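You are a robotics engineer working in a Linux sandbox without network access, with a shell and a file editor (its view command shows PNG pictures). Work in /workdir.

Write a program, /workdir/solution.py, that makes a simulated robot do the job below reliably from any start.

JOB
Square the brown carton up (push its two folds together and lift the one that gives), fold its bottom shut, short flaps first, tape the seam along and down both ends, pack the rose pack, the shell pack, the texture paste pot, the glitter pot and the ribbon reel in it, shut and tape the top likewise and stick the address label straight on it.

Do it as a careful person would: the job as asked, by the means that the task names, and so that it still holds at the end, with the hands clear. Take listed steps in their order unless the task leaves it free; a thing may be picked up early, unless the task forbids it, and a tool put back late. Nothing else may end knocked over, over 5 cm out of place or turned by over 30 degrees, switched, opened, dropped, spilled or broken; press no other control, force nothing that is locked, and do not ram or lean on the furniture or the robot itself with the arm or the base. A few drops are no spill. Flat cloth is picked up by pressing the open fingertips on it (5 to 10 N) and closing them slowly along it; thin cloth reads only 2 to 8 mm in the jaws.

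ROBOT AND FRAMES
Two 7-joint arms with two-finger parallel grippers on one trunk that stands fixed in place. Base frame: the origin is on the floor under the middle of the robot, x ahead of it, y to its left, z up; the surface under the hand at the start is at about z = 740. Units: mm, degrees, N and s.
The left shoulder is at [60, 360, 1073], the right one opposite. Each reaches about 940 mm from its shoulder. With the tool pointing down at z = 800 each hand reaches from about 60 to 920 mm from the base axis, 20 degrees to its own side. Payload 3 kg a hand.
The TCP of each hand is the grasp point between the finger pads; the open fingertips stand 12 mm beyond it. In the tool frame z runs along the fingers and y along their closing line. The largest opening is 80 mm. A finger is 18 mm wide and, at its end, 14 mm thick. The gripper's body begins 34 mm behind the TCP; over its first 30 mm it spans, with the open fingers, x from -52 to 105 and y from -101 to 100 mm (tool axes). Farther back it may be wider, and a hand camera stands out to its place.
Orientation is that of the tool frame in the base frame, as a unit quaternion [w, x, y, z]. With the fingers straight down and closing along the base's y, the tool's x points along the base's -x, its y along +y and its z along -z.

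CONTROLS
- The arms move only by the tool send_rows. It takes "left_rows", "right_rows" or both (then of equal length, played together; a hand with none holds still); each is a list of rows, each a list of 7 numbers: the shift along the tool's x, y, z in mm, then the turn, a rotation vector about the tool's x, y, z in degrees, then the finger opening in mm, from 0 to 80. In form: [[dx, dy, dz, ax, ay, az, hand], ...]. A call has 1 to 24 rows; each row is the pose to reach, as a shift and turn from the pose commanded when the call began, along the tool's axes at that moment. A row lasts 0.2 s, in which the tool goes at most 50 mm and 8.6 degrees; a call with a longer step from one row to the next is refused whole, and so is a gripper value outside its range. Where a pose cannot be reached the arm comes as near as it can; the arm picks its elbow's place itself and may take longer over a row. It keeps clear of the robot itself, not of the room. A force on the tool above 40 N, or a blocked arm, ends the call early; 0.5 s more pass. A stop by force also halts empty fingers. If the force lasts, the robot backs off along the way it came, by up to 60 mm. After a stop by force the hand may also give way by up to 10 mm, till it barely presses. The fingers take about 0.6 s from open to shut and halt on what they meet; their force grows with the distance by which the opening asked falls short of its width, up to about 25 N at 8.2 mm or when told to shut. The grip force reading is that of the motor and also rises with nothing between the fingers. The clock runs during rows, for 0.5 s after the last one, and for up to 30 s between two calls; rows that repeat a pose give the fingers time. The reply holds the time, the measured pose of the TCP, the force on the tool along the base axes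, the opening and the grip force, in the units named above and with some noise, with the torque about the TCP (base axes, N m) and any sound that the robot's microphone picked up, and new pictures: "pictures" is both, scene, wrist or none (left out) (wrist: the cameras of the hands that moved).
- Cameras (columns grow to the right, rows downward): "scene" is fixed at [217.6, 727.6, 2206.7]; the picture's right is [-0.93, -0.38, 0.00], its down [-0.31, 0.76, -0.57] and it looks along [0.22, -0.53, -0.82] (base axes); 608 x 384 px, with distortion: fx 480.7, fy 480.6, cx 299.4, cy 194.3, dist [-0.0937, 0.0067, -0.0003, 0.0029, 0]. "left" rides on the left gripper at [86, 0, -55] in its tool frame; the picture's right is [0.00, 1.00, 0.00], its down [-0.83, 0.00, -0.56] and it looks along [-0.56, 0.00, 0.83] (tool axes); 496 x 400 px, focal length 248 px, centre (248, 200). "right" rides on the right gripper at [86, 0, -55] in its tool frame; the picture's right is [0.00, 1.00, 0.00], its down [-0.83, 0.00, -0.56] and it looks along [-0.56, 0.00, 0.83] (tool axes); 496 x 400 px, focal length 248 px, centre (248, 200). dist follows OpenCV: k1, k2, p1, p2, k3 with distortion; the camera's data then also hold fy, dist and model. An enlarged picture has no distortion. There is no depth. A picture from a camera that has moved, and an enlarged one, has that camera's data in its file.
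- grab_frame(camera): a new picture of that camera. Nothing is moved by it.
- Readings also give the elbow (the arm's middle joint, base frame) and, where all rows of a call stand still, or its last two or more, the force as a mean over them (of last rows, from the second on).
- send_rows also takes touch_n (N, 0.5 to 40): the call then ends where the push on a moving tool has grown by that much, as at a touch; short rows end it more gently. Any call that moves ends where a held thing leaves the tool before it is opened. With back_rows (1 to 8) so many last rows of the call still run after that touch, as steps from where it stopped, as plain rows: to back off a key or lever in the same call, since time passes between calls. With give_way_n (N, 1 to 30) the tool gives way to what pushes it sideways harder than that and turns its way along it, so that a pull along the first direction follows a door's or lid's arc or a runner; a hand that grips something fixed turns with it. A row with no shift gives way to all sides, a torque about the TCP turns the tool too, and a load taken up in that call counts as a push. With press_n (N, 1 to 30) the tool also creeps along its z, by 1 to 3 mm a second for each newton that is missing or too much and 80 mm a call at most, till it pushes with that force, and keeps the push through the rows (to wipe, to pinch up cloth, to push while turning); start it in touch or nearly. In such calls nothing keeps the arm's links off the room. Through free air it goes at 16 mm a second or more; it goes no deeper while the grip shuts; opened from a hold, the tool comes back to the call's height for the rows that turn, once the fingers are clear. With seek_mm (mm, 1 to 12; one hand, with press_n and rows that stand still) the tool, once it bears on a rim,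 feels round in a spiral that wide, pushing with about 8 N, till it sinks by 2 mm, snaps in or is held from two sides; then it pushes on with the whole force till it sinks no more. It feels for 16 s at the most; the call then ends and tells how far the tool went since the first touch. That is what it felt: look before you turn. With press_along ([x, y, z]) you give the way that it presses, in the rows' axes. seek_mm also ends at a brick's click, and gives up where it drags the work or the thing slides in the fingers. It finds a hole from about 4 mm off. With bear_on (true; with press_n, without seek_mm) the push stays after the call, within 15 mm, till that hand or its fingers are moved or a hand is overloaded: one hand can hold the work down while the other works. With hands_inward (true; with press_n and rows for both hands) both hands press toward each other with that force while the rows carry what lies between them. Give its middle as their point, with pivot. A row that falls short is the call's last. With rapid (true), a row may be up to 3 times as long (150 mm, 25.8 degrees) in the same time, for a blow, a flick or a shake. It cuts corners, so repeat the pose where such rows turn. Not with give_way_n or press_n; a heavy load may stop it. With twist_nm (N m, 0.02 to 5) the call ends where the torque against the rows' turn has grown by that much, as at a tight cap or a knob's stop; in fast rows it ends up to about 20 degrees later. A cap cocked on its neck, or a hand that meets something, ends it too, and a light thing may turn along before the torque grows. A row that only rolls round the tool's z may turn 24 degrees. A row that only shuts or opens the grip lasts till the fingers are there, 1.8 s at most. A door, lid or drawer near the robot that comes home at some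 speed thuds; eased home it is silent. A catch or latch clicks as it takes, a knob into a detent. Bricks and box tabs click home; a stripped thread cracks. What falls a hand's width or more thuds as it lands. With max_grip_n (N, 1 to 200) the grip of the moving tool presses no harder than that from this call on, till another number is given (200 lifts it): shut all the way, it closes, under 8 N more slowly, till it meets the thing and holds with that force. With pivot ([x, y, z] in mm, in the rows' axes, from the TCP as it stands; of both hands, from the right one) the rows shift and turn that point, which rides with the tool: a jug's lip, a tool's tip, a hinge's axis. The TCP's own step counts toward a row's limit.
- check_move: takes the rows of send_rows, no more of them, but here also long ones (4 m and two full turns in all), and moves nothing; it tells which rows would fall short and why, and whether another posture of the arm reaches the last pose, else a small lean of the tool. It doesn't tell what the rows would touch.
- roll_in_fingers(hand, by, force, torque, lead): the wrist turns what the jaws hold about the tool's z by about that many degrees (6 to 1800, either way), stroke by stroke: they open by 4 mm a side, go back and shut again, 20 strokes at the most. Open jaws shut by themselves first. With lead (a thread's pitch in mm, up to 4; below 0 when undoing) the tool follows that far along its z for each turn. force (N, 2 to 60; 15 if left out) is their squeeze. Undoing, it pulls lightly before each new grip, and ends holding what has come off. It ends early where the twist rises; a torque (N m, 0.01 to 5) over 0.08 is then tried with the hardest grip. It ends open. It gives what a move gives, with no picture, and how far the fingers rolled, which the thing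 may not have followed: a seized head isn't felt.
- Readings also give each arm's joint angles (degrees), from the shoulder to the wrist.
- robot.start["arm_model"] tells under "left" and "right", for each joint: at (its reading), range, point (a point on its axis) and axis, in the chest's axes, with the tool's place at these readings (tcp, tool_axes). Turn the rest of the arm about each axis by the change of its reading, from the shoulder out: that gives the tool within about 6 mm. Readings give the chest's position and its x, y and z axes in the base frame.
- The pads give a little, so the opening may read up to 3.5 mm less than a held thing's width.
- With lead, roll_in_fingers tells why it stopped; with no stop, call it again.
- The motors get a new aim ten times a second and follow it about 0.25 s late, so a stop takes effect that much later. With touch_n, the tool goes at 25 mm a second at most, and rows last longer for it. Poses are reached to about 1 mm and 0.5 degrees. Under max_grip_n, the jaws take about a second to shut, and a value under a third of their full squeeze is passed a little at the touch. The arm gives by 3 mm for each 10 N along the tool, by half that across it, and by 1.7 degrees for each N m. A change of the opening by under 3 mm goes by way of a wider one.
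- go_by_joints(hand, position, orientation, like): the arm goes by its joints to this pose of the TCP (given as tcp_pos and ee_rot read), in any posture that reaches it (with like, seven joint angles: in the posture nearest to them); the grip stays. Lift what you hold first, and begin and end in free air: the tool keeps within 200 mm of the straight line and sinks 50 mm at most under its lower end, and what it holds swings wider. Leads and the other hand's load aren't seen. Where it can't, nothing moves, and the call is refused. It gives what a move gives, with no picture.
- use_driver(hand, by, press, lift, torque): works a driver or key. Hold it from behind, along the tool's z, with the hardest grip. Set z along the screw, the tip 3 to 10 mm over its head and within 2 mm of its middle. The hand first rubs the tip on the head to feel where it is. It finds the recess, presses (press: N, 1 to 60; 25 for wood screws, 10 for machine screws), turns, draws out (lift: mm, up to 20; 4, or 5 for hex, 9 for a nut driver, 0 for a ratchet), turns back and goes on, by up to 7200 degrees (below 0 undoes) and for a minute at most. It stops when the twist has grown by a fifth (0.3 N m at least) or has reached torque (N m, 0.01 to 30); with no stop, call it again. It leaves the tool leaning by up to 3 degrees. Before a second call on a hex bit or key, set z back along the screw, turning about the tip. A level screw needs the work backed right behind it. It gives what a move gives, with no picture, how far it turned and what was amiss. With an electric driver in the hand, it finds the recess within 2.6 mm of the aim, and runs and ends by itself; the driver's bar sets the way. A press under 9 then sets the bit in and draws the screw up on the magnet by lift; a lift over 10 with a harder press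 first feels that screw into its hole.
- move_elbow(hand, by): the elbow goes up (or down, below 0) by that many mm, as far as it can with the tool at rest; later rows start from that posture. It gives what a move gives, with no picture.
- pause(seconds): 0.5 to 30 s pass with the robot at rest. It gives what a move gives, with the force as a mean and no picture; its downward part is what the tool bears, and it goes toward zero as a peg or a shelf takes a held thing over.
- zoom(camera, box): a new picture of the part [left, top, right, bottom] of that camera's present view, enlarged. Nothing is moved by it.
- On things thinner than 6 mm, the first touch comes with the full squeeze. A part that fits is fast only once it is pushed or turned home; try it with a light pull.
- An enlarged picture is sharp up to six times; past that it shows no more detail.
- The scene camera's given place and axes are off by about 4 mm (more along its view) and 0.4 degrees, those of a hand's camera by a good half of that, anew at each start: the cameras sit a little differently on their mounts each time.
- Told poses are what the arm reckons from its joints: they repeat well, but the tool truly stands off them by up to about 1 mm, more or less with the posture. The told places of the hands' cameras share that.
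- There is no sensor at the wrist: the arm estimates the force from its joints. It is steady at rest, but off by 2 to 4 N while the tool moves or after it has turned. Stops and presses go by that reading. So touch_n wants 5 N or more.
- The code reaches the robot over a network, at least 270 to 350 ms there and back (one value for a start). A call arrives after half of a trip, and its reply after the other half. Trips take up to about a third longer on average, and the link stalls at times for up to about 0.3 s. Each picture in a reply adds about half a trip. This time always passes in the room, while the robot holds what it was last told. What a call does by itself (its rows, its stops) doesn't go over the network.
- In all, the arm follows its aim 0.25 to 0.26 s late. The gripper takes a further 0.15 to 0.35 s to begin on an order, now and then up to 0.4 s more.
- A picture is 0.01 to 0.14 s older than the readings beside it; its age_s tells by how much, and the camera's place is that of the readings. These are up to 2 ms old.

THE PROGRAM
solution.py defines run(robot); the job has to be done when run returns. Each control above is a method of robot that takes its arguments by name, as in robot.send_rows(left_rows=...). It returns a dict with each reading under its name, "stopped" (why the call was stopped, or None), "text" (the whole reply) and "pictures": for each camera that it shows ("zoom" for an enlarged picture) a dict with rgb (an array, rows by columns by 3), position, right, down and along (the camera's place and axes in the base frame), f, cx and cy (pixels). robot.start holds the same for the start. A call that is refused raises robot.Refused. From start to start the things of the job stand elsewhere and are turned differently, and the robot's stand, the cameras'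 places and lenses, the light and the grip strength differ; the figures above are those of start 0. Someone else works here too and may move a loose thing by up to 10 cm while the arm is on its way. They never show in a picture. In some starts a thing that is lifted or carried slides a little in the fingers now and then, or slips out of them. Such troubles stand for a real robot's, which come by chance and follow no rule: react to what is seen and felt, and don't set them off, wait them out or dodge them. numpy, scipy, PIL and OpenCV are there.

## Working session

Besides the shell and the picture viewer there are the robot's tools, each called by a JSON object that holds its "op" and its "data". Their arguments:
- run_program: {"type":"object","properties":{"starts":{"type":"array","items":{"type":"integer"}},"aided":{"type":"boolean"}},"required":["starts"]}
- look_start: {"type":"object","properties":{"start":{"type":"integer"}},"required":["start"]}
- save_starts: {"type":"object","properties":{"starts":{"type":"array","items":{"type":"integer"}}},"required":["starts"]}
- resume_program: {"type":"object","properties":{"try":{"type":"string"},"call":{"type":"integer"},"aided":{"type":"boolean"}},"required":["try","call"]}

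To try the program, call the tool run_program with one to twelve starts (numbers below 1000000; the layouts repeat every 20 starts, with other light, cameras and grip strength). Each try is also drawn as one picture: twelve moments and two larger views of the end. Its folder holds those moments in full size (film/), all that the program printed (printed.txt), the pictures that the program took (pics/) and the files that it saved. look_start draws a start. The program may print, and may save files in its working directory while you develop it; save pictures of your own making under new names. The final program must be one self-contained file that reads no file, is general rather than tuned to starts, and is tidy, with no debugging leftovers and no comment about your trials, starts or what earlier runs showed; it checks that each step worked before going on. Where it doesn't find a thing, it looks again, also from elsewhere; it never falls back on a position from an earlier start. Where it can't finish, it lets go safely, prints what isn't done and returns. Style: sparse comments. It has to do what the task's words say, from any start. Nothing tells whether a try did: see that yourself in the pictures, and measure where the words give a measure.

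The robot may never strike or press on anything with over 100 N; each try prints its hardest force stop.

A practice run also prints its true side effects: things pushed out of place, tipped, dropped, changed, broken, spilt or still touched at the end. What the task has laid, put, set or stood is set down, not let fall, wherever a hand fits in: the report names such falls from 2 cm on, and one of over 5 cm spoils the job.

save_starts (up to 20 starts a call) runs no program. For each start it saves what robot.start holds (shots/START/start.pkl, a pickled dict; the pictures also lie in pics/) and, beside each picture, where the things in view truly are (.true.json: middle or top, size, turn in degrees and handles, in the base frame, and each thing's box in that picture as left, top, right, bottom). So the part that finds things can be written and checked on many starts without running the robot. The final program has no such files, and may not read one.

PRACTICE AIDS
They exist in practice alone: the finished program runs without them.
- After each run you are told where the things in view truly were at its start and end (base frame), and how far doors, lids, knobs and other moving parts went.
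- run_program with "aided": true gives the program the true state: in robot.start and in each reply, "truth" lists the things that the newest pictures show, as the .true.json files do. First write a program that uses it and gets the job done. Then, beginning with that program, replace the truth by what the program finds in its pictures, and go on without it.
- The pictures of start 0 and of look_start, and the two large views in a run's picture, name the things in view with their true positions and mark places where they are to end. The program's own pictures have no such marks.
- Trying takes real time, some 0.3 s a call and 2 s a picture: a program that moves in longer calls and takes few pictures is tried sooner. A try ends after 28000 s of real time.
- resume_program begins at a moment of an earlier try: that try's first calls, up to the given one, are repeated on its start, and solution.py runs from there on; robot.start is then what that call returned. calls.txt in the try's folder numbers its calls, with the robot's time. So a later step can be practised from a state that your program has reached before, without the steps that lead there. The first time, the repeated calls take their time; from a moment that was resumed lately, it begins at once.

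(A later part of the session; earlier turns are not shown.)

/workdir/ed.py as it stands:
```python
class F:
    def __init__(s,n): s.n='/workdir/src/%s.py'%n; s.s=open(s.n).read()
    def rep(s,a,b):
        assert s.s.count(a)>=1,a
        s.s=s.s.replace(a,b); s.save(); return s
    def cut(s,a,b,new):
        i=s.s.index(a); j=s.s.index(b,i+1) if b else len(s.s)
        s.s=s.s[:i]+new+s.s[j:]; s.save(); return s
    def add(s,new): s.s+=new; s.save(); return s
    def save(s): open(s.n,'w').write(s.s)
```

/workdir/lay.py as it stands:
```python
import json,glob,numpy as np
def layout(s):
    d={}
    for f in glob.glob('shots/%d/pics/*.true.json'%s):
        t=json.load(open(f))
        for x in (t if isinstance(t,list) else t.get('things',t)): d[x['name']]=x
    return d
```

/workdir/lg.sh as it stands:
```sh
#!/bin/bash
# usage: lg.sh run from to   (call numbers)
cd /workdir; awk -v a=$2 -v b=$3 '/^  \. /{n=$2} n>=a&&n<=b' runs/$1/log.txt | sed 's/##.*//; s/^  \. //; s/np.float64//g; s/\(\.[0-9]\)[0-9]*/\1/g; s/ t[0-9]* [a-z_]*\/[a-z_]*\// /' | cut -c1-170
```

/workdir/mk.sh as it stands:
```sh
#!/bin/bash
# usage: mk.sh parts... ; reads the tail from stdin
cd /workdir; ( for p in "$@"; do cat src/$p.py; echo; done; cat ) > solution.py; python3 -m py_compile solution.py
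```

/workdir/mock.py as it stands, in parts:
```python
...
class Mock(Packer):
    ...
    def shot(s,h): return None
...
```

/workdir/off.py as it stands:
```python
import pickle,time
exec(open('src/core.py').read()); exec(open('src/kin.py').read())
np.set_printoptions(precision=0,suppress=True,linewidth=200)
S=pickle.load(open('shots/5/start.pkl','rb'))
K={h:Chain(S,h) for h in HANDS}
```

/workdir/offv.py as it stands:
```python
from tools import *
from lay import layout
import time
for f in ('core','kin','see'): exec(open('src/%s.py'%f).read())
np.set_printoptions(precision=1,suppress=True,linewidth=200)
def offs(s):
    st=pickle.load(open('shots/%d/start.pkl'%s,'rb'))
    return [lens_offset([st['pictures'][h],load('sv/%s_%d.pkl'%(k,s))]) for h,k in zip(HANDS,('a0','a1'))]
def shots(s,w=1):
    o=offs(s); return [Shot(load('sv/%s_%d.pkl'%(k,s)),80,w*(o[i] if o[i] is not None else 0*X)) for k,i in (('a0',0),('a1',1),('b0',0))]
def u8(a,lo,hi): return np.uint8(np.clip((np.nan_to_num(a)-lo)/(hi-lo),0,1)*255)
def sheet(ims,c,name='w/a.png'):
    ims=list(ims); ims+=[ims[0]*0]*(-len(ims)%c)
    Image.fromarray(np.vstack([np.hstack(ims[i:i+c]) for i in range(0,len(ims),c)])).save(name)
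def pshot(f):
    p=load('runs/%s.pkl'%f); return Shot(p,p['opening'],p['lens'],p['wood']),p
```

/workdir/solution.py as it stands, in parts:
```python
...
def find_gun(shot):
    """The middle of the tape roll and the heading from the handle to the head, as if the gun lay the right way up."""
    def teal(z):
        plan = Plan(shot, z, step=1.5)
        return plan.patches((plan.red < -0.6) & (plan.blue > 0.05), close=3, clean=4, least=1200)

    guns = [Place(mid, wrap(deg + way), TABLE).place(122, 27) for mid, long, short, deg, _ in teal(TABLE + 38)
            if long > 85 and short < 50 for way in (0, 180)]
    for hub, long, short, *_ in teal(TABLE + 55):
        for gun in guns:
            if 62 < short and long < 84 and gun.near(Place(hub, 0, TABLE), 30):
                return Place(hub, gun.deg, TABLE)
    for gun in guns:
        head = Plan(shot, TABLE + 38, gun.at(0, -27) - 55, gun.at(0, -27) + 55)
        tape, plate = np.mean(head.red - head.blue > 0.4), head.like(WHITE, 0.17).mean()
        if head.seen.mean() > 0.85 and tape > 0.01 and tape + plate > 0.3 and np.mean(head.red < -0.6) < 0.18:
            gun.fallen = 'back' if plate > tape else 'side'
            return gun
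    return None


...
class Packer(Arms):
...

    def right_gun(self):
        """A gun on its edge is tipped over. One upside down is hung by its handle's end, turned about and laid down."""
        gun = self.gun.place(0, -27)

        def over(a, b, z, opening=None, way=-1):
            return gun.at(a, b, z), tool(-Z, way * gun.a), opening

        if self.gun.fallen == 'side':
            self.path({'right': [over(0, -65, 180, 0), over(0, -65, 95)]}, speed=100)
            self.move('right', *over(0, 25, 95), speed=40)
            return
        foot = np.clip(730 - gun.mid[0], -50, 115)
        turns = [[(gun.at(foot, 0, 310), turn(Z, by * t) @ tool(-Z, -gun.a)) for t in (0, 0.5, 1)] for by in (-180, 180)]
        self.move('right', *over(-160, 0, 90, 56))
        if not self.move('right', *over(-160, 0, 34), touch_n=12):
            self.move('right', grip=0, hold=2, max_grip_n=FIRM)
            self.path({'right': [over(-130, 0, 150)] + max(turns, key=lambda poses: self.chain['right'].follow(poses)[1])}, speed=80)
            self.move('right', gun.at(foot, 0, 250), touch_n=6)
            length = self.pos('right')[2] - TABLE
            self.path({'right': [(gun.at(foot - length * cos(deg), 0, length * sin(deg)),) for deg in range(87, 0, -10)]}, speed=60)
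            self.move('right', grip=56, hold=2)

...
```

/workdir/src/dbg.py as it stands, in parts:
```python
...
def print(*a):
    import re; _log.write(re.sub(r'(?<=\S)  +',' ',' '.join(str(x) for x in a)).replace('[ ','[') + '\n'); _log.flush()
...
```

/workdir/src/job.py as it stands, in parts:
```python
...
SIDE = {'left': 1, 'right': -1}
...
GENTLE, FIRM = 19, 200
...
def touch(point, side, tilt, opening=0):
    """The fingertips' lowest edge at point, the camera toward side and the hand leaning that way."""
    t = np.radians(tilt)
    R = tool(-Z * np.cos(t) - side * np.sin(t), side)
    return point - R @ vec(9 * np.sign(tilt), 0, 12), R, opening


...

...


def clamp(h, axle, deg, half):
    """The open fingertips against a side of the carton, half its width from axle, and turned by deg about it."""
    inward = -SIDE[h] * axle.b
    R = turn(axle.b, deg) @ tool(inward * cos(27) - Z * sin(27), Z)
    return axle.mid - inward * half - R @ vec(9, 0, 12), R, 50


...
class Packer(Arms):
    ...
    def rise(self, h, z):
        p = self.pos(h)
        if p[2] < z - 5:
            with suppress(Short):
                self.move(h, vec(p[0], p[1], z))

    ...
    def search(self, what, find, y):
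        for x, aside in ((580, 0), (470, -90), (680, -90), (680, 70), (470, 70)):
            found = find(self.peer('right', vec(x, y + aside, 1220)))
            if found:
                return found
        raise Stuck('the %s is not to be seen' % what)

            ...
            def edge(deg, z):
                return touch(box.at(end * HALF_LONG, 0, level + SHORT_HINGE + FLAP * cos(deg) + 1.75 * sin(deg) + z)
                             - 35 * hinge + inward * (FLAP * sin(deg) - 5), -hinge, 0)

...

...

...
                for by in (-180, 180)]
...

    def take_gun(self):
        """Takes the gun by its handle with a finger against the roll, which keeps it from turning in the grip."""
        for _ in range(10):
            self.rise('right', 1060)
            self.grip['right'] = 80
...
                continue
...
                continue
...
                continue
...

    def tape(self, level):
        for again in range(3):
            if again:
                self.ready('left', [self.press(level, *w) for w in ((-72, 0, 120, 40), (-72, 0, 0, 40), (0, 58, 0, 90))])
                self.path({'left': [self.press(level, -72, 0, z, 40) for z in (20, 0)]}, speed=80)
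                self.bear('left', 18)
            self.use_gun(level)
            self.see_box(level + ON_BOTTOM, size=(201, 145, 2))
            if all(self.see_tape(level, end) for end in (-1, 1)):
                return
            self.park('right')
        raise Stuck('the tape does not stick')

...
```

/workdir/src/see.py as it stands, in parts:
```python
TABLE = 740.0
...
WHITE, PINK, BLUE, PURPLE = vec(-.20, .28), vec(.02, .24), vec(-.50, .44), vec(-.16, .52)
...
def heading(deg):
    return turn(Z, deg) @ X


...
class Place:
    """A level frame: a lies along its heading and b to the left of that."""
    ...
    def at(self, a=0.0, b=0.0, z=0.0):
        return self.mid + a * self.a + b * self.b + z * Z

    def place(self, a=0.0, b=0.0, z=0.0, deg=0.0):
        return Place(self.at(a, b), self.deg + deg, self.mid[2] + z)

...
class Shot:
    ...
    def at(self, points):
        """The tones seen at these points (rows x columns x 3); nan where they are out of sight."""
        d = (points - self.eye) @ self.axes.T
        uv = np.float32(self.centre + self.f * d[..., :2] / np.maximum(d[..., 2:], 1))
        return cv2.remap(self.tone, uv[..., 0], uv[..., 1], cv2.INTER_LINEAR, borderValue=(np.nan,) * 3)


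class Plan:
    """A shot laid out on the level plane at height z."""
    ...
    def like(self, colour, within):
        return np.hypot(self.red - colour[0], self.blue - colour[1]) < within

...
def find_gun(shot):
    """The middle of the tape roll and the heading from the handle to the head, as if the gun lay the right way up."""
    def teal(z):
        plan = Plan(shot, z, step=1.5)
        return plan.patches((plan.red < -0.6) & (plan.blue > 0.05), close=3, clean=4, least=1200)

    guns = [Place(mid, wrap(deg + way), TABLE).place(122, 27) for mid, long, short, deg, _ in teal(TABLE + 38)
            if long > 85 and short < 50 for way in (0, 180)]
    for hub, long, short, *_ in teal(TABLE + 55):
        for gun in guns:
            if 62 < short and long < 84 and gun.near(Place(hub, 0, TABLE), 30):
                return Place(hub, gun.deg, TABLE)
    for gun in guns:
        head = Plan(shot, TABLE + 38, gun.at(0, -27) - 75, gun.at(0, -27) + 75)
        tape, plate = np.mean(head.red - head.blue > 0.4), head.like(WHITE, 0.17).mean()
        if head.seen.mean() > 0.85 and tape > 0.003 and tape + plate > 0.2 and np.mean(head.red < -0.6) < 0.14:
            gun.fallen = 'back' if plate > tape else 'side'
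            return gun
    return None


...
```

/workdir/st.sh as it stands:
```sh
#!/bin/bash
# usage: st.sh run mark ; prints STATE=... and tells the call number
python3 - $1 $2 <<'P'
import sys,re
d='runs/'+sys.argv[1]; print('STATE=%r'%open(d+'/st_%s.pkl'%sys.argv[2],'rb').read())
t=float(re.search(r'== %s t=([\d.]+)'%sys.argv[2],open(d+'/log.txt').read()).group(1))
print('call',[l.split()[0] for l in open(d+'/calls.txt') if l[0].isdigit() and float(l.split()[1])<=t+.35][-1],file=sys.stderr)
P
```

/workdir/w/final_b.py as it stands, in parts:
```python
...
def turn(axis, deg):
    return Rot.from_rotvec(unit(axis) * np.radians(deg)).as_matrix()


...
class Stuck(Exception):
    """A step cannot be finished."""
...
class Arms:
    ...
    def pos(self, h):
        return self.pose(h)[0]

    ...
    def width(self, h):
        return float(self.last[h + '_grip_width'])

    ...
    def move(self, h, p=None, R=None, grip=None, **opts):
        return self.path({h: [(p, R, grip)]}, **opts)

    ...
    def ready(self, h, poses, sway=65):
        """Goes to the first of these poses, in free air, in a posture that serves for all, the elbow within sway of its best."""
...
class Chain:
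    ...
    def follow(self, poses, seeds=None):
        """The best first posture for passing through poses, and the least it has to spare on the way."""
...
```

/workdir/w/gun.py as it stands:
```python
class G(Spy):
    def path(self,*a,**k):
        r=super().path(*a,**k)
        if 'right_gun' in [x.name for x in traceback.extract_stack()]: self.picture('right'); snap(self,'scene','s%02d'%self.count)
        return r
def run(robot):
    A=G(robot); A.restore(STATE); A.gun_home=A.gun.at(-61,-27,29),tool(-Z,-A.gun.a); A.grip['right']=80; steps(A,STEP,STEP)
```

```bash
cd /workdir; python3 - <<'E'
from ed import F
s=F('see')
s.rep("gun.at(0, -27) - 55, gun.at(0, -27) + 55","gun.at(0, -27) - 75, gun.at(0, -27) + 75")
s.rep("head.seen.mean() > 0.85 and tape > 0.01 and tape + plate > 0.3 and np.mean(head.red < -0.6) < 0.18","head.seen.mean() > 0.85 and tape > 0.003 and tape + plate > 0.2 and np.mean(head.red < -0.6) < 0.14")
j=F('job')
j.rep('''def clamp(h, axle''','''def handle(gun, a, z, opening=None, tilt=0, by=0):
    """The fingers astride the gun's handle, with the camera toward its end unless the hand is turned by so much."""
    return gun.at(a, -27, 29 + z), touch(Z, heading(gun.deg + 180 + by), tilt)[1], opening


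def clamp(h, axle''')
j.cut("    def right_gun(self):","    def tape(self, level):",'''    def tip_gun(self):
        """Tips the gun over from its edge."""
        self.path({'right': [handle(self.gun.place(0, -65), 0, z, 0) for z in (150, 66)]}, speed=100)
        self.move('right', *handle(self.gun.place(0, 25), 0, 66), speed=40)

    def flip_gun(self):
        """Swings an upturned gun through under its handle's end while turning it about, and lays it in its place."""
        gun, home = self.gun, self.gun_home or self.gun
        ways = [[handle(gun, -160, z, None, 22) for z in (290, 5, 300)]
                + [handle(home, -60, 300, None, tilt, by * t) for t, tilt in ((0, 22), (0.5, -15), (1, -52))]
                + [handle(home, a, z, None, tilt, by) for a, z, tilt in ((-50, 200, -52), (-115, 120, -45), (-160, 2, -35))]
                for by in (-180, 180)]
        way = max(ways, key=lambda poses: self.chain['right'].follow(poses)[1])
        self.ready('right', way)
        self.move('right', *handle(gun, -160, 55, 56, 22))
        if not self.move('right', *way[1], touch_n=12):
            self.move('right', grip=0, hold=2, max_grip_n=15)
            self.taken_at['right'] = way[1][:2]
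            self.path({'right': way[2:]}, speed=100, hold=1)
            del self.taken_at['right']
            self.move('right', grip=56, hold=2, max_grip_n=FIRM)
            self.gun = home

    def take_gun(self):
        """Takes the gun by its handle with a finger against the roll, which keeps it from turning in the grip."""
        for _ in range(10):
            self.rise('right', 1060)
            self.grip['right'] = 80
            self.ready('right', [handle(self.gun, -73, z) for z in (290, 0)], sway=12)
            self.move('right', *handle(self.gun, -73, 150))
            gun = self.gun = find_gun(self.shot('right')) or self.search('tape gun', find_gun, -540)
            if np.linalg.norm(self.pos('right') - handle(gun, -73, 150)[0]) > 20:
                continue
            if gun.fallen:
                (self.tip_gun if gun.fallen == 'side' else self.flip_gun)()
                continue
            self.move('right', *handle(gun, -73, 55, 56))
            if self.move('right', *handle(gun, -73, 0), touch_n=12):
                continue
            self.move('right', *handle(gun, -68, 0, 24.5), speed=20, hold=3)
            self.move('right', *handle(gun, -55, 0), speed=15, hold=1)
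            self.move('right', grip=0, hold=2, max_grip_n=FIRM)
            if 18 < self.width('right') < 26:
                self.gun_home = self.gun_home or gun
                self.taken_at['right'] = handle(self.gun_home, -61, 0)[:2]
                self.path({'right': [handle(gun, -55, z) for z in (3, 9, 18, 30, 48, 300)]}, speed=120)
                return
            self.move('right', grip=56, hold=2)
        raise Stuck('the tape gun could not be taken up')

''')
E
python3 - <<'E'
from offv import *
for f in ['094_start347/p%d'%i for i in (12,13,14,15,18)]+['094_start351/p%d'%i for i in range(131,137)]+['096_start351/p%02d'%i for i in (3,5,17)]:
    sh=pshot(f)[0]; g=find_gun(sh)
    if not g: print(f,None); continue
    head = Plan(sh, TABLE + 38, g.at(0, -27) - 75, g.at(0, -27) + 75)
    print(f[-7:],g.fallen,'seen %.2f orange %.3f teal %.2f grey %.2f'%(head.seen.mean(),np.mean(head.red - head.blue > 0.4),np.mean(head.red < -0.6),head.like(WHITE,.17).mean()))
E
cat > w/flipg.py <<'E'
A=Mock()
for x,y,d in ((715,-555,18),(593,-573,10),(800,-610,18),(540,-610,20),(640,-610,-9),(780,-540,-15),(540,-520,-15)):
    out=[]
    for dd in (-45,0,45):
        home=Place((x,y),d,TABLE); gun=home.place(0,-50,deg=dd)
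        ways = [[handle(gun, -160, z, None, 22) for z in (290, 5, 300)]
                + [handle(home, -60, 300, None, tilt, by * t) for t, tilt in ((0, 22), (0.5, -15), (1, -52))]
                + [handle(home, a, z, None, tilt, by) for a, z, tilt in ((-50, 200, -52), (-115, 120, -45), (-160, 2, -35))]
                for by in (-180, 180)]
        out.append([round(A.chain['right'].follow(w)[1]) for w in ways])
    print(x,y,d,out)
E
cat mock.py w/flipg.py | python3 - | tail -8
(./st.sh 094_start351 fold2; echo "STEP='tape2'"; sed 's/A.gun_home=A.gun.at(-61,-27,29),tool(-Z,-A.gun.a)/A.gun_home=A.gun/; s/; snap(self.*//' w/gun.py) | ./mk.sh core kin see job dbg spy
```

```text
347/p12 None seen 1.00 orange 0.255 teal 0.23 grey 0.01
347/p13 side seen 1.00 orange 0.380 teal 0.02 grey 0.04
347/p14 side seen 1.00 orange 0.351 teal 0.02 grey 0.03
347/p15 side seen 1.00 orange 0.289 teal 0.02 grey 0.05
347/p18 side seen 1.00 orange 0.366 teal 0.04 grey 0.03
51/p131 None seen 1.00 orange 0.255 teal 0.23 grey 0.00
51/p132 back seen 1.00 orange 0.091 teal 0.08 grey 0.48
51/p133 back seen 1.00 orange 0.092 teal 0.07 grey 0.44
51/p134 back seen 1.00 orange 0.081 teal 0.07 grey 0.45
51/p135 back seen 1.00 orange 0.068 teal 0.07 grey 0.45
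51/p136 back seen 1.00 orange 0.106 teal 0.07 grey 0.44
351/p03 back seen 1.00 orange 0.044 teal 0.08 grey 0.47
351/p05 back seen 1.00 orange 0.044 teal 0.08 grey 0.47
351/p17 back seen 1.00 orange 0.044 teal 0.08 grey 0.47
715 -555 18 [[27, 22], [27, 22], [16, 11]]
593 -573 10 [[9, 9], [31, 27], [31, 22]]
800 -610 18 [[-155, 6], [-155, 6], [-161, -86]]
540 -610 20 [[17, -9], [33, -9], [30, -9]]
640 -610 -9 [[23, 22], [28, 28], [28, 26]]
780 -540 -15 [[13, 2], [14, 25], [13, 25]]
540 -520 -15 [[-15, -18], [-14, -11], [-15, 9]]call 615
```

{"op": "resume_program", "data": {"try": "094_start351", "call": 642, "aided": true}}

```text
start 351: the program ran to its end; ended at 1683 s after 33 calls; force stops 1, the hardest at 50 N; side effects: ck carton back top is still touched; ck carton front top is still touched; ck flowers was dropped, not set down; ck ribbon was dropped, not set down; rose pack was let fall 20 cm into its place; texture paste pot was let fall 3 cm into its place; picture: runs/097_start351/film.png
truly, at the start (base frame, mm): brown carton middle [618.0, -166.0, 742.0], turned -103.0 degrees; rose pack middle [527.0, 223.0, 761.0], turned -92.0 degrees; brown carton inside top [574.0, -156.0, 813.0], turned -103.0 degrees; shell pack middle [524.0, 103.0, 759.0], turned -92.0 degrees; texture paste pot middle [617.0, 240.0, 766.0], turned -92.0 degrees; glitter pot middle [615.0, 160.0, 765.0], turned -92.0 degrees; ribbon reel middle [613.0, 80.0, 759.0], turned -92.0 degrees; address label middle [773.0, 106.0, 815.0], turned -65.0 degrees; brown carton left bottom flap middle [544.0, -118.0, 748.0], turned to 0.0 degrees (shut 90.0, open 0.0); order board middle [570.0, 161.0, 743.0], turned -92.0 degrees; brown carton front bottom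 flap middle [533.0, -147.0, 742.0], turned to 0.0 degrees (shut 90.0, open 0.0); brown carton left wall middle [624.0, -136.0, 748.0], turned to 2.0 degrees (shut 90.0, open 0.0); brown carton back bottom flap middle [503.0, -283.0, 751.0], turned to 0.0 degrees (shut 90.0, open 0.0); brown carton back wall middle [587.0, -302.0, 751.0], turned to 178.0 degrees (shut 90.0, open 0.0); brown carton right bottom flap middle [500.0, -313.0, 744.0], turned to -0.0 degrees (shut 90.0, open 0.0); brown carton right wall middle [580.0, -332.0, 744.0], turned to 2.0 degrees (shut 90.0, open 0.0)
truly, at the end (base frame, mm): brown carton middle [569.0, -263.0, 792.0], turned -167.0 degrees; brown carton right top flap middle [485.0, -208.0, 839.0], turned to 89.6 degrees (shut 90.0, open 0.0); brown carton back top flap middle [539.0, -160.0, 844.0], turned to 88.2 degrees (shut 90.0, open 0.0); brown carton front top flap middle [561.0, -229.0, 844.0], turned to 88.3 degrees (shut 90.0, open 0.0); brown carton right wall middle [451.0, -218.0, 792.0], turned to 87.6 degrees (shut 90.0, open 0.0); teal tape gun middle [728.0, -589.0, 789.0], turned -25.0 degrees; brown carton back wall middle [531.0, -125.0, 792.0], turned to 92.4 degrees (shut 90.0, open 0.0); brown carton left wall middle [649.0, -171.0, 792.0], turned to 87.6 degrees (shut 90.0, open 0.0)
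truly, parts that move: brown carton left bottom flap turns from 90 (shut) to 0 (open) degrees: 0 at the start, 0 to 0 on the way, 0 at the end; brown carton front bottom flap turns from 90 (shut) to 0 (open) degrees: 0 at the start, 0 to 90 on the way, 90 at the end; brown carton left wall turns from 90 (shut) to 0 (open) degrees: 2 at the start, 2 to 87.6 on the way, 87.6 at the end; brown carton back bottom flap turns from 90 (shut) to 0 (open) degrees: 0 at the start, 0 to 0 on the way, 0 at the end; brown carton back wall turns from 90 (shut) to 0 (open) degrees: 178 at the start, 92.4 to 178 on the way, 92.4 at the end; brown carton right bottom flap turns from 90 (shut) to 0 (open) degrees: -0 at the start, -0 to -0 on the way, -0 at the end; brown carton right wall turns from 90 (shut) to 0 (open) degrees: 2 at the start, 2 to 87.6 on the way, 87.6 at the end; brown carton right top flap turns from 90 (shut) to 0 (open) degrees: 90 at the start, 89.6 to 90 on the way, 89.6 at the end
```

```bash
cd /workdir; r=$(ls runs | tail -1); ./lg.sh $r 1 120 | grep -v "^  p[0-9]\|true \[\|rise:\|ready:\|roll" | cut -c1-130
```

```text
3 take_gun:1036 | r [651 -604 920] F[0 1 1] w80.0 
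9 take_gun:1036 | r [631 -679 920] F[0 0 1] w80.0 
12 flip_gun:1021 | r [572 -738 824] F[1 0 1] w56.2 
13 flip_gun:1022 | r [572 -737 774] F[1 0 -2] w56.2 
14 flip_gun:1023 | r [572 -738 774] F[0 -1 -1] w21.8 
15 flip_gun:1025 | r [664 -600 1069] F[1 0 -5] w21.8 
16 flip_gun:1025 | r [664 -599 1068] F[0 0 -7] w21.8 
17 flip_gun:1025 | r [673 -597 979] F[1 0 -4] w16.0 
   note: stopped in row 7 (right hand): the held thing left the tool; the commanded pose is now the measured one
19 jump:162 JUMP | r [636 -677 1059] F[0 0 0] w0.0 
20 take_gun:1036 | r [636 -678 920] F[0 0 0] w80.0 
    moved teal tape gun [678. -662. 767.] -> [729. -592. 789.] -25.0 90 [676.0, 903.0]
24 take_gun:1036 | r [704 -560 919] F[0 -1 -1] w80.0 
28 take_gun:1036 | r [701 -582 918] F[-1 1 0] w80.0 
30 tip_gun:1009 | r [756 -679 868] F[1 0 -2] w49.5 
   note: stopped in row 11 (right hand): the force on the tool passed its limit at 50 N (the readings are from after the stop); th
FAILED tape2 Bumped('stopped in row 11 (right hand): the force on the tool passed its limit at 50 N (the readings are from after t
```

```bash
cd /workdir; grep "^  p[0-9]" runs/097_start351/log.txt | tr '\n' ';' | cut -c1-600; python3 - <<'E'
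from offv import *
import glob
fs=sorted(glob.glob('runs/097_start351/p*.pkl'))[-5:]
ims=[]
for f in fs:
    sh,p=pshot(f[5:-4]); g=find_gun(sh); print(f,g and (g.fallen,g.mid,g.deg),sh.eye); ims.append(np.array(p['rgb']))
ims.append(np.array(Image.open('runs/097_start351/f0right.png').convert('RGB')))
sheet([cv2.resize(i,(372,300)) for i in ims],3)
E
```

```text
  p1 right tape/use_gun/take_gun;  p2 right tape/use_gun/take_gun/search;  p3 right tape/use_gun/take_gun;  p4 right tape/use_gun/take_gun;  p5 right tape/use_gun/take_gun;  p6 right tape/use_gun/take_gun;
runs/097_start351/p02.pkl ('back', array([ 666.3, -609.9,  740. ]), 42.397438049316406) [ 579.6 -543.3 1219.8]
runs/097_start351/p03.pkl ('back', array([ 669.5, -607.1,  740. ]), 43.69804763793945) [ 568.6 -737.7  974.6]
runs/097_start351/p04.pkl ('side', array([ 778.5, -534.8,  740. ]), -1.8476104736328125) [ 575.3 -738.9  975. ]
runs/097_start351/p05.pkl ('side', array([ 778.5, -585.2,  740. ]), -23.198593139648438) [ 618.1 -558.7  973.3]
runs/097_start351/p06.pkl ('side', array([ 783.1, -588.3,  740. ]), -23.198593139648438) [ 620.9 -549.8  973.2]
```

View /workdir/w/a.png

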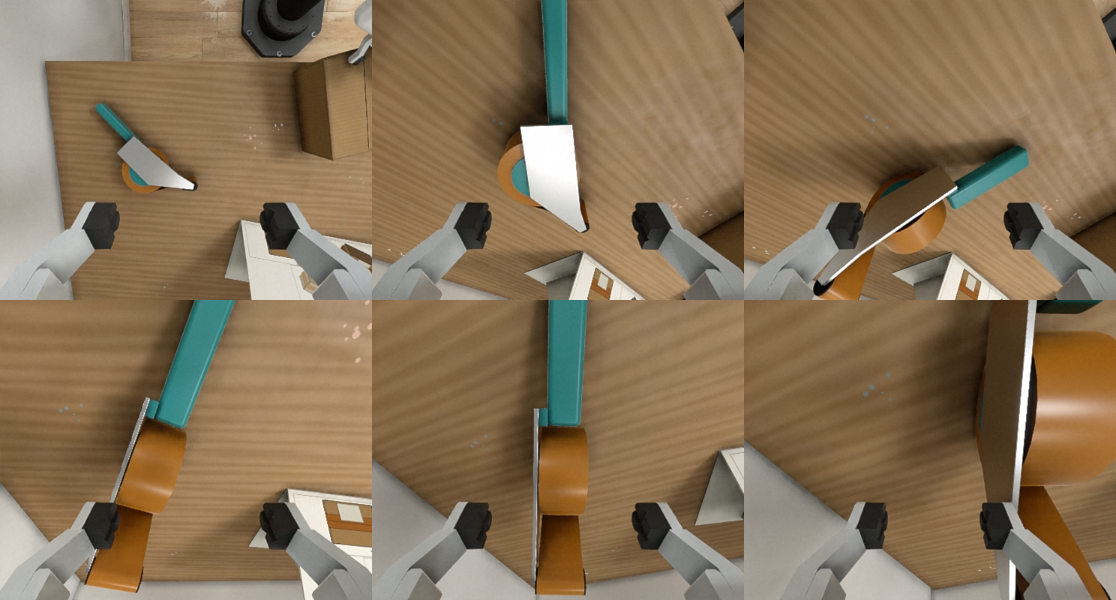

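```bash
cd /workdir; python3 - <<'E'
from ed import F
s=F('see')
s.cut("        tape, plate = np.mean(head.red","    return None\n\n\ndef gun_in_hand",'''        tape, plate = np.mean(head.red - head.blue > 0.4), head.like(WHITE, 0.17) & (head.light > -0.3)
        if head.seen.mean() > 0.85 and tape > 0.003 and tape + plate.mean() > 0.2 and np.mean(head.red < -0.6) < 0.14:
            plate_side = 'right' if np.sum((head.points[plate] - gun.at(0, -27)) @ gun.b) < 0 else 'left'
            gun.fallen = 'back' if plate.mean() > tape else plate_side
            return gun
''')
j=F('job')
j.cut("    def tip_gun(self):","    def flip_gun",'''    def tip_gun(self):
        """Tips the gun over from its edge onto its plate."""
        before, after = (self.gun.place(0, SIDE[self.gun.fallen] * b) for b in (-70, 25))
        self.move('right', *handle(before, -25, 150, 0, 20), hold=2, max_grip_n=FIRM)
        self.path({'right': [handle(at, -25, 64, 0, 20) for at in (before, after)]}, speed=50)

''')
j.rep("(self.tip_gun if gun.fallen == 'side' else self.flip_gun)()","(self.flip_gun if gun.fallen == 'back' else self.tip_gun)()")
j.cut("        ways = [[handle(gun, -160","    def take_gun",'''        ways = [[handle(gun, -150, z, None, 26) for z in (290, 6, 290)]
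                + [handle(home, -30, 290, None, tilt, by * t) for t, tilt in ((0, 26), (0.5, -15), (1, -56))]
                + [handle(home, a, z, None, tilt, by) for a, z, tilt in ((-20, 230, -56), (-100, 165, -54), (-145, 90, -48), (-160, 2, -40))]
                for by in (-180, 180)]
        way = max(ways, key=lambda poses: self.chain['right'].follow(poses)[1])
        self.ready('right', way)
        self.move('right', *handle(gun, -150, 55, 56, 26))
        if not self.move('right', *way[1], touch_n=12):
            self.move('right', grip=0, hold=2, max_grip_n=FIRM)
            self.taken_at['right'] = way[1][:2]
            self.path({'right': way[2:]}, speed=100, hold=1)
            del self.taken_at['right']
            self.move('right', grip=56, hold=2)
            self.gun = home

''')
E
python3 - <<'E'
from offv import *
print([(g:=find_gun(pshot(f)[0])) and str(g.fallen) for f in ['094_start347/p%d'%i for i in (12,13,14,15,18)]+['094_start351/p%d'%i for i in range(131,137)]+['097_start351/p%02d'%i for i in (3,4,5,6)]])
E
(./st.sh 094_start351 fold2; echo "STEP='tape2'"; sed 's/A.gun_home=A.gun.at(-61,-27,29),tool(-Z,-A.gun.a)/A.gun_home=A.gun/; s/; snap(self.*//' w/gun.py) | ./mk.sh core kin see job dbg spy
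```

```text
['None', 'left', 'left', 'left', 'right', 'None', 'back', 'back', 'back', 'back', 'back', 'back', 'right', 'right', 'right']call 615
```

{"op": "resume_program", "data": {"try": "094_start351", "call": 642, "aided": true}}

```text
start 351: the program ran to its end; ended at 1766 s after 57 calls; force stops 0; side effects: ck flowers was dropped, not set down; ck ribbon was dropped, not set down; rose pack was let fall 20 cm into its place; texture paste pot was let fall 3 cm into its place; glitter pot was let fall 4 cm into its place; ribbon reel was let fall 20 cm into its place; picture: runs/098_start351/film.png
truly, at the start (base frame, mm): brown carton middle [618.0, -166.0, 742.0], turned -103.0 degrees; rose pack middle [527.0, 223.0, 761.0], turned -92.0 degrees; brown carton inside top [574.0, -156.0, 813.0], turned -103.0 degrees; shell pack middle [524.0, 103.0, 759.0], turned -92.0 degrees; texture paste pot middle [617.0, 240.0, 766.0], turned -92.0 degrees; glitter pot middle [615.0, 160.0, 765.0], turned -92.0 degrees; ribbon reel middle [613.0, 80.0, 759.0], turned -92.0 degrees; address label middle [773.0, 106.0, 815.0], turned -65.0 degrees; brown carton left bottom flap middle [544.0, -118.0, 748.0], turned to 0.0 degrees (shut 90.0, open 0.0); order board middle [570.0, 161.0, 743.0], turned -92.0 degrees; brown carton front bottom flap middle [533.0, -147.0, 742.0], turned to 0.0 degrees (shut 90.0, open 0.0); brown carton left wall middle [624.0, -136.0, 748.0], turned to 2.0 degrees (shut 90.0, open 0.0); brown carton back bottom flap middle [503.0, -283.0, 751.0], turned to 0.0 degrees (shut 90.0, open 0.0); brown carton back wall middle [587.0, -302.0, 751.0], turned to 178.0 degrees (shut 90.0, open 0.0); brown carton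 right bottom flap middle [500.0, -313.0, 744.0], turned to -0.0 degrees (shut 90.0, open 0.0); brown carton right wall middle [580.0, -332.0, 744.0], turned to 2.0 degrees (shut 90.0, open 0.0)
truly, at the end (base frame, mm): brown carton middle [569.0, -261.0, 792.0], turned -166.0 degrees; rose pack middle [519.0, 117.0, 787.0], turned -92.0 degrees; shell pack middle [523.0, 103.0, 759.0], turned -90.0 degrees; address label middle [773.0, 106.0, 815.0], turned -65.0 degrees; brown carton left top flap middle [614.0, -177.0, 839.0], turned to 90.0 degrees (shut 90.0, open 0.0); brown carton left wall middle [648.0, -167.0, 792.0], turned to 87.6 degrees (shut 90.0, open 0.0); brown carton front top flap middle [561.0, -226.0, 843.0], turned to 90.3 degrees (shut 90.0, open 0.0); brown carton back top flap middle [538.0, -158.0, 843.0], turned to 90.3 degrees (shut 90.0, open 0.0); brown carton back wall middle [530.0, -123.0, 792.0], turned to 92.4 degrees (shut 90.0, open 0.0); brown carton right top flap middle [485.0, -206.0, 839.0], turned to 90.0 degrees (shut 90.0, open 0.0); carton leaflet middle [996.0, -203.0, 873.0], turned -101.0 degrees; brown carton right wall middle [451.0, -216.0, 792.0], turned to 87.6 degrees (shut 90.0, open 0.0); label feeder middle [807.0, 122.0, 777.0], turned -65.0 degrees; order board middle [570.0, 161.0, 743.0], turned -92.0 degrees
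truly, parts that move: brown carton left bottom flap turns from 90 (shut) to 0 (open) degrees: 0 at the start, 0 to 0 on the way, 0 at the end; brown carton front bottom flap turns from 90 (shut) to 0 (open) degrees: 0 at the start, 0 to 90 on the way, 90 at the end; brown carton left wall turns from 90 (shut) to 0 (open) degrees: 2 at the start, 2 to 87.6 on the way, 87.6 at the end; brown carton back bottom flap turns from 90 (shut) to 0 (open) degrees: 0 at the start, 0 to 90 on the way, 90 at the end; brown carton back wall turns from 90 (shut) to 0 (open) degrees: 178 at the start, 92.4 to 178 on the way, 92.4 at the end; brown carton right bottom flap turns from 90 (shut) to 0 (open) degrees: -0 at the start, -0 to -0 on the way, -0 at the end; brown carton right wall turns from 90 (shut) to 0 (open) degrees: 2 at the start, 2 to 87.6 on the way, 87.6 at the end; brown carton right top flap turns from 90 (shut) to 0 (open) degrees: 90 at the start, 90 to 90 on the way, 90 at the end
```

```bash
cd /workdir; r=$(ls runs | tail -1); ./lg.sh $r 1 120 | grep -v "^  p[0-9]\|true \[\|rise:\|ready:\|roll" | cut -c1-130
```

```text
3 take_gun:1038 | r [651 -603 919] F[0 1 1] w80.0 
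9 take_gun:1038 | r [631 -678 920] F[0 0 1] w80.0 
12 flip_gun:1023 | r [580 -730 824] F[0 -1 1] w56.2 
13 flip_gun:1024 | r [580 -730 776] F[2 -1 -1] w56.2 
14 flip_gun:1025 | r [580 -730 776] F[1 0 -1] w21.8 
15 flip_gun:1027 | r [692 -590 1059] F[1 0 -5] w21.1 
16 flip_gun:1027 | r [692 -590 1059] F[0 -2 -7] w21.8 
17 flip_gun:1027 | r [568 -629 774] F[0 -2 0] w21.4 
18 flip_gun:1029 | r [568 -629 774] F[1 -1 -4] w55.8 
20 jump:162 JUMP | r [651 -602 1059] F[0 0 0] w55.8 
21 take_gun:1038 | r [651 -603 918] F[0 -1 -1] w79.6 
    moved teal tape gun [678. -662. 767.] -> [696. -564. 769.] 15.0 0 [740.0, 798.0]
23 take_gun:1045 | r [665 -588 824] F[1 -1 0] w55.8 
24 take_gun:1046 | r [665 -589 769] F[0 1 1] w55.8 
25 take_gun:1048 | r [670 -587 769] F[0 1 1] w24.6 
26 take_gun:1049 | r [683 -584 768] F[0 0 0] w24.6 
27 take_gun:1050 | r [682 -584 769] F[1 0 0] w22.2 
28 take_gun:1054 | r [681 -585 1069] F[0 2 -4] w21.8 
    moved teal tape gun [696. -564. 769.] -> [735. -170. 1043.] 91.0 92 [888.0, 1197.0]
    in hand ((0.8), (-0.9)) (array([-26.9, 16.9, 0.3]), 92) grip 42.0
38 bear:157 | l [537 -136 860] F[-4 5 16] w59.3 
43 t1730 tape/use_gun:1085 | l [528 -96 992] F[-2 4 1] w59.7 
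45 jump:162 JUMP | l [410 360 1120] F[-1 -1 1] w59.7 
46 t1740 tape/use_gun:1087 | r [560 -420 1100] F[2 2 1] w21.8 
48 put_back:1002 | r [662 -599 794] F[3 2 1] w21.8 
49 put_back:1003 | r [662 -599 770] F[1 0 -4] w21.8 
50 put_back:1005 | r [662 -599 769] F[-1 1 -1] w46.8 
51 put_back:1006 | r [667 -599 1019] F[-1 0 0] w46.8 
    moved teal tape gun [735. -170. 1043.] -> [684. -574. 769.] 18.0 0 [740.0, 798.0]
56 jump:162 JUMP | r [720 -149 1003] F[-1 0 0] w80.0 
== tape2 t=1765.0
```

```bash
cd /workdir; python3 - <<'E'
from ed import F
F('job').rep("self.move('right', *handle(before, -25, 150, 0, 20), hold=2, max_grip_n=FIRM)","self.move('right', *handle(before, -25, 150, 0, 20), hold=4)")
E
(./st.sh 094_start347 fold1; echo "STEP='tape1'"; sed 's/A.gun_home=A.gun.at(-61,-27,29),tool(-Z,-A.gun.a)/A.gun_home=A.gun/; s/; snap(self.*//' w/gun.py) | ./mk.sh core kin see job dbg spy; grep -n "^  p4\|^  p6" -B1 runs/097_start351/log.txt | cut -c1-60; tail -18 runs/097_start351/calls.txt | tr '\n' '|'
```

```text
21-  . 20 t1664 tape/use_gun/take_gun:1036 | r [636 -678 920
22:  p4 right tape/use_gun/take_gun
--
30-  . 28 t1676 tape/use_gun/take_gun:1036 | r [701 -582 918
31:  p6 right tape/use_gun/take_gun
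658 1653.6 s send_rows|659 1655.8 s send_rows|660 1657.4 s send_rows|661 1662.0 s go_by_joints|662 1663.7 s send_rows|663 1664.1 s grab_frame|664 1666.1 s send_rows|665 1668.7 s send_rows|666 1670.5 s send_rows|667 1670.9 s grab_frame|668 1672.9 s send_rows|669 1674.8 s send_rows|670 1676.5 s send_rows|671 1676.8 s grab_frame|672 1680.4 s send_rows|673 1680.8 s grab_frame|674 1681.6 s grab_frame|675 1682.2 s grab_frame|call 91
```

{"op": "resume_program", "data": {"try": "094_start347", "call": 104, "aided": true}}

```text
start 347: the program ran to its end; ended at 356 s after 58 calls; force stops 0; side effects: ck gun on the floor; ck carton back bottom is still touched; ck carton front bottom is still touched; picture: runs/099_start347/film.png
truly, at the start (base frame, mm): brown carton middle [518.0, -141.0, 742.0], turned -89.0 degrees; rose pack middle [438.0, 238.0, 761.0], turned -85.0 degrees; brown carton inside top [474.0, -142.0, 813.0], turned -89.0 degrees; shell pack middle [448.0, 118.0, 759.0], turned -85.0 degrees; texture paste pot middle [526.0, 265.0, 766.0], turned -85.0 degrees; glitter pot middle [533.0, 185.0, 765.0], turned -85.0 degrees; ribbon reel middle [539.0, 105.0, 759.0], turned -85.0 degrees; address label middle [641.0, 83.0, 815.0], turned -66.0 degrees; brown carton back top flap middle [606.0, -280.0, 751.0], turned to 0.0 degrees (shut 90.0, open 0.0); brown carton front top flap middle [605.0, -140.0, 742.0], turned to 0.0 degrees (shut 90.0, open 0.0); brown carton left top flap middle [601.0, -110.0, 748.0], turned to 0.0 degrees (shut 90.0, open 0.0); brown carton back wall middle [520.0, -281.0, 751.0], turned to 178.0 degrees (shut 90.0, open 0.0); brown carton left wall middle [518.0, -111.0, 748.0], turned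 to 2.0 degrees (shut 90.0, open 0.0); brown carton back bottom flap middle [434.0, -282.0, 751.0], turned to 0.0 degrees (shut 90.0, open 0.0); carton leaflet middle [893.0, -225.0, 873.0], turned -92.0 degrees; brown carton front bottom flap middle [432.0, -142.0, 742.0], turned to 0.0 degrees (shut 90.0, open 0.0)
truly, at the end (base frame, mm): brown carton middle [555.0, -292.0, 861.0], turned 11.0 degrees; rose pack middle [438.0, 238.0, 761.0], turned -85.0 degrees; brown carton inside top [542.0, -222.0, 906.0], turned 11.0 degrees; shell pack middle [448.0, 118.0, 759.0], turned -85.0 degrees; texture paste pot middle [526.0, 265.0, 766.0], turned -85.0 degrees; glitter pot middle [533.0, 185.0, 765.0], turned -85.0 degrees; ribbon reel middle [539.0, 105.0, 759.0], turned -85.0 degrees; address label middle [641.0, 83.0, 815.0], turned -66.0 degrees; brown carton left bottom flap middle [479.0, -235.0, 908.0], turned to 90.0 degrees (shut 90.0, open 0.0); brown carton left wall middle [444.0, -240.0, 861.0], turned to 88.1 degrees (shut 90.0, open 0.0); brown carton back bottom flap middle [539.0, -186.0, 912.0], turned to 90.3 degrees (shut 90.0, open 0.0); brown carton front bottom flap middle [548.0, -257.0, 912.0], turned to 90.3 degrees (shut 90.0, open 0.0); brown carton back wall middle [533.0, -150.0, 861.0], turned to 91.9 degrees (shut 90.0, open 0.0); brown carton right bottom flap middle [609.0, -208.0, 908.0], turned to 90.0 degrees (shut 90.0, open 0.0); brown carton left top flap middle [444.0, -240.0, 779.0], turned to 0.0 degrees (shut 90.0, open 0.0); brown carton back top flap middle [533.0, -150.0, 775.0], turned to -0.3 degrees (shut 90.0, open 0.0)
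truly, parts that move: brown carton back top flap turns from 90 (shut) to 0 (open) degrees: 0 at the start, -0.6 to 1.9 on the way, -0.3 at the end; brown carton front top flap turns from 90 (shut) to 0 (open) degrees: 0 at the start, -0.1 to 2.4 on the way, 1.7 at the end; brown carton left top flap turns from 90 (shut) to 0 (open) degrees: 0 at the start, 0 to 0 on the way, 0 at the end; brown carton back wall turns from 90 (shut) to 0 (open) degrees: 178 at the start, 45 to 178 on the way, 91.9 at the end; brown carton left wall turns from 90 (shut) to 0 (open) degrees: 2 at the start, 2 to 135 on the way, 88.1 at the end; brown carton back bottom flap turns from 90 (shut) to 0 (open) degrees: 0 at the start, -1.5 to 90.3 on the way, 90.3 at the end; brown carton front bottom flap turns from 90 (shut) to 0 (open) degrees: 0 at the start, -0.8 to 90.3 on the way, 90.3 at the end; brown carton left bottom flap turns from 90 (shut) to 0 (open) degrees: 0 at the start, 0 to 111.8 on the way, 90 at the end
```

```bash
cd /workdir; r=$(ls runs | tail -1); ./lg.sh $r 1 120 | grep "tip_gun\|flip\|moved\|note\|FAIL\|==" | cut -c1-130
```

```text
9 tip_gun:1011 | r [605 -718 920] F[-1 2 -1] w0.0 
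10 tip_gun:1012 | r [580 -625 834] F[0 0 -2] w0.0 
    moved teal tape gun [570. -661. 786.] -> [549. -593. 786.] 35.0 90 [706.0, 865.0]
19 tip_gun:1011 | r [602 -634 919] F[0 2 -1] w0.0 
20 tip_gun:1012 | r [546 -559 832] F[0 3 -2] w0.0 
    moved teal tape gun [549. -593. 786.] -> [503. -540. 786.] 60.0 90 [706.0, 865.0]
29 tip_gun:1011 | r [567 -552 920] F[0 3 -3] w0.0 
30 tip_gun:1012 | r [482 -509 834] F[1 1 0] w0.0 
    moved teal tape gun [503. -540. 786.] -> [436. -513. 786.] 86.0 90 [706.0, 865.0]
39 tip_gun:1011 | r [498 -495 919] F[2 1 -2] w0.0 
40 tip_gun:1012 | r [403 -495 833] F[2 1 -3] w0.0 heard: thud, thud
FAILED tape1 Stuck('the tape gun is not to be seen') tape:1065/use_gun:1081/take_gun:1039/search:746
```

```bash
cd /workdir; python3 - <<'E'
from ed import F
j=F('job')
j.rep('''def clamp(h, axle''','''def flipping(gun, home, by):
    """Poses that swing an upturned gun through under its handle's end while the hand turns about."""
    return ([handle(gun, -150, z, None, 26) for z in (290, 6, 290)]
            + [handle(home, -30, 290, None, tilt, by * t) for t, tilt in ((0, 26), (0.5, -15), (1, -56))]
            + [handle(home, a, z, None, tilt, by) for a, z, tilt in ((-20, 230, -56), (-100, 165, -54), (-145, 90, -48), (-160, 2, -40))])


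def tipping(gun, home, side):
    """Poses that take a gun on its edge by the roll and lean it over toward its plate."""
    p, R, _ = handle(home.place(0, -60 * side), -8, 60, None, 30)
    edge, rolls = home.at(0, -27 - 35 * side), [turn(home.a, -side * deg) for deg in (0, 24, 48)]
    return ([handle(gun, -8, z, None, 30) for z in (290, 59, 90)] + [(p + 30 * Z, R)]
            + [(edge + roll @ (p - edge), roll @ R) for roll in rolls])


def clamp(h, axle''')
j.cut("    def tip_gun(self):","    def take_gun",'''    def right_gun(self):
        """Lays a gun that has tumbled over in its place again, the right way up."""
        gun, home = self.gun, self.gun_home or self.gun
        ways = [tipping(gun, home, SIDE[gun.fallen])] if gun.fallen in SIDE else [flipping(gun, home, by) for by in (-180, 180)]
        way = max(ways, key=lambda poses: self.chain['right'].follow(poses)[1])
        self.ready('right', way)
        self.move('right', way[1][0] + 50 * Z)
        if not self.move('right', *way[1], touch_n=12):
            self.move('right', grip=0, hold=4, max_grip_n=FIRM)
            self.taken_at['right'] = way[1][:2]
            self.path({'right': way[2:]}, speed=100, hold=1)
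            del self.taken_at['right']
            self.move('right', grip=80, hold=2)
            self.move('right', way[-1][0] - 70 * way[-1][1][:, 2], speed=50)
            self.gun = home

''')
j.rep("(self.flip_gun if gun.fallen == 'back' else self.tip_gun)()","self.right_gun()")
E
cat > w/flipg.py <<'E'
A=Mock()
for x,y,d in ((715,-555,18),(593,-573,10),(800,-610,18),(540,-610,20),(640,-610,-9),(780,-540,-15),(540,-520,-15)):
    out=[]
    for dd in (-40,0,40):
        home=Place((x,y),d,TABLE); gun=home.place(0,-50,deg=dd)
        ways=[flipping(gun,home,b) for b in (-180,180)]+[tipping(gun,home,s) for s in (1,-1)]
        r=[round(A.chain['right'].follow(w)[1]) for w in ways]; out.append([max(r[:2])]+r[2:])
    print(x,y,d,out)
E
cat mock.py w/flipg.py | python3 - | tail -8
(./st.sh 094_start347 fold1; echo "STEP='tape1'"; sed 's/A.gun_home=A.gun.at(-61,-27,29),tool(-Z,-A.gun.a)/A.gun_home=A.gun/; s/; snap(self.*//' w/gun.py) | ./mk.sh core kin see job dbg spy
```

```text
715 -555 18 [[18, 0, 25], [24, 14, 24], [21, 14, 23]]
593 -573 10 [[3, 13, 19], [30, 13, 39], [28, 13, 39]]
800 -610 18 [[5, 11, -12], [5, 11, -11], [-33, -15, -15]]
540 -610 20 [[18, 2, 28], [32, 2, 35], [32, 2, 35]]
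640 -610 -9 [[14, 26, 23], [23, 26, 28], [23, 26, 30]]
780 -540 -15 [[18, 33, 25], [22, 27, 34], [18, 26, 30]]
540 -520 -15 [[1, 3, 3], [-13, 27, 24], [1, 22, 31]]call 91
```

{"op": "resume_program", "data": {"try": "094_start347", "call": 104, "aided": true}}

```text
start 347: the program ran to its end; ended at 390 s after 65 calls; force stops 0; side effects: none; picture: runs/100_start347/film.png
truly, at the start (base frame, mm): brown carton middle [518.0, -141.0, 742.0], turned -89.0 degrees; rose pack middle [438.0, 238.0, 761.0], turned -85.0 degrees; brown carton inside top [474.0, -142.0, 813.0], turned -89.0 degrees; shell pack middle [448.0, 118.0, 759.0], turned -85.0 degrees; texture paste pot middle [526.0, 265.0, 766.0], turned -85.0 degrees; glitter pot middle [533.0, 185.0, 765.0], turned -85.0 degrees; ribbon reel middle [539.0, 105.0, 759.0], turned -85.0 degrees; address label middle [641.0, 83.0, 815.0], turned -66.0 degrees; brown carton back top flap middle [606.0, -280.0, 751.0], turned to 0.0 degrees (shut 90.0, open 0.0); brown carton front top flap middle [605.0, -140.0, 742.0], turned to 0.0 degrees (shut 90.0, open 0.0); brown carton left top flap middle [601.0, -110.0, 748.0], turned to 0.0 degrees (shut 90.0, open 0.0); brown carton back wall middle [520.0, -281.0, 751.0], turned to 178.0 degrees (shut 90.0, open 0.0); brown carton left wall middle [518.0, -111.0, 748.0], turned to 2.0 degrees (shut 90.0, open 0.0); brown carton back bottom flap middle [434.0, -282.0, 751.0], turned to 0.0 degrees (shut 90.0, open 0.0); carton leaflet middle [893.0, -225.0, 873.0], turned -92.0 degrees; brown carton front bottom flap middle [432.0, -142.0, 742.0], turned to 0.0 degrees (shut 90.0, open 0.0)
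truly, at the end (base frame, mm): brown carton middle [555.0, -289.0, 861.0], turned 11.0 degrees; rose pack middle [438.0, 238.0, 761.0], turned -85.0 degrees; brown carton inside top [541.0, -219.0, 906.0], turned 11.0 degrees; shell pack middle [448.0, 118.0, 759.0], turned -85.0 degrees; texture paste pot middle [526.0, 265.0, 766.0], turned -85.0 degrees; glitter pot middle [533.0, 185.0, 765.0], turned -85.0 degrees; ribbon reel middle [539.0, 105.0, 759.0], turned -85.0 degrees; address label middle [641.0, 83.0, 815.0], turned -66.0 degrees; brown carton right bottom flap middle [608.0, -205.0, 908.0], turned to 90.0 degrees (shut 90.0, open 0.0); brown carton right wall middle [643.0, -199.0, 861.0], turned to 88.1 degrees (shut 90.0, open 0.0); brown carton back bottom flap middle [539.0, -183.0, 912.0], turned to 90.3 degrees (shut 90.0, open 0.0); brown carton front bottom flap middle [548.0, -254.0, 912.0], turned to 90.3 degrees (shut 90.0, open 0.0); brown carton back wall middle [532.0, -148.0, 861.0], turned to 91.9 degrees (shut 90.0, open 0.0); brown carton right top flap middle [643.0, -199.0, 779.0], turned to -0.0 degrees (shut 90.0, open 0.0); brown carton left bottom flap middle [479.0, -232.0, 908.0], turned to 90.0 degrees (shut 90.0, open 0.0); carton leaflet middle [893.0, -225.0, 873.0], turned -92.0 degrees
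truly, parts that move: brown carton back top flap turns from 90 (shut) to 0 (open) degrees: 0 at the start, -0.6 to 1.2 on the way, 1.2 at the end; brown carton front top flap turns from 90 (shut) to 0 (open) degrees: 0 at the start, 0 to 2.4 on the way, 0.8 at the end; brown carton left top flap turns from 90 (shut) to 0 (open) degrees: 0 at the start, 0 to 0 on the way, 0 at the end; brown carton back wall turns from 90 (shut) to 0 (open) degrees: 178 at the start, 91.8 to 178 on the way, 91.9 at the end; brown carton left wall turns from 90 (shut) to 0 (open) degrees: 2 at the start, 2 to 88.2 on the way, 88.1 at the end; brown carton back bottom flap turns from 90 (shut) to 0 (open) degrees: 0 at the start, 0 to 90.3 on the way, 90.3 at the end; brown carton front bottom flap turns from 90 (shut) to 0 (open) degrees: 0 at the start, 0 to 90.3 on the way, 90.3 at the end; brown carton left bottom flap turns from 90 (shut) to 0 (open) degrees: 90 at the start, 90 to 90 on the way, 90 at the end
```

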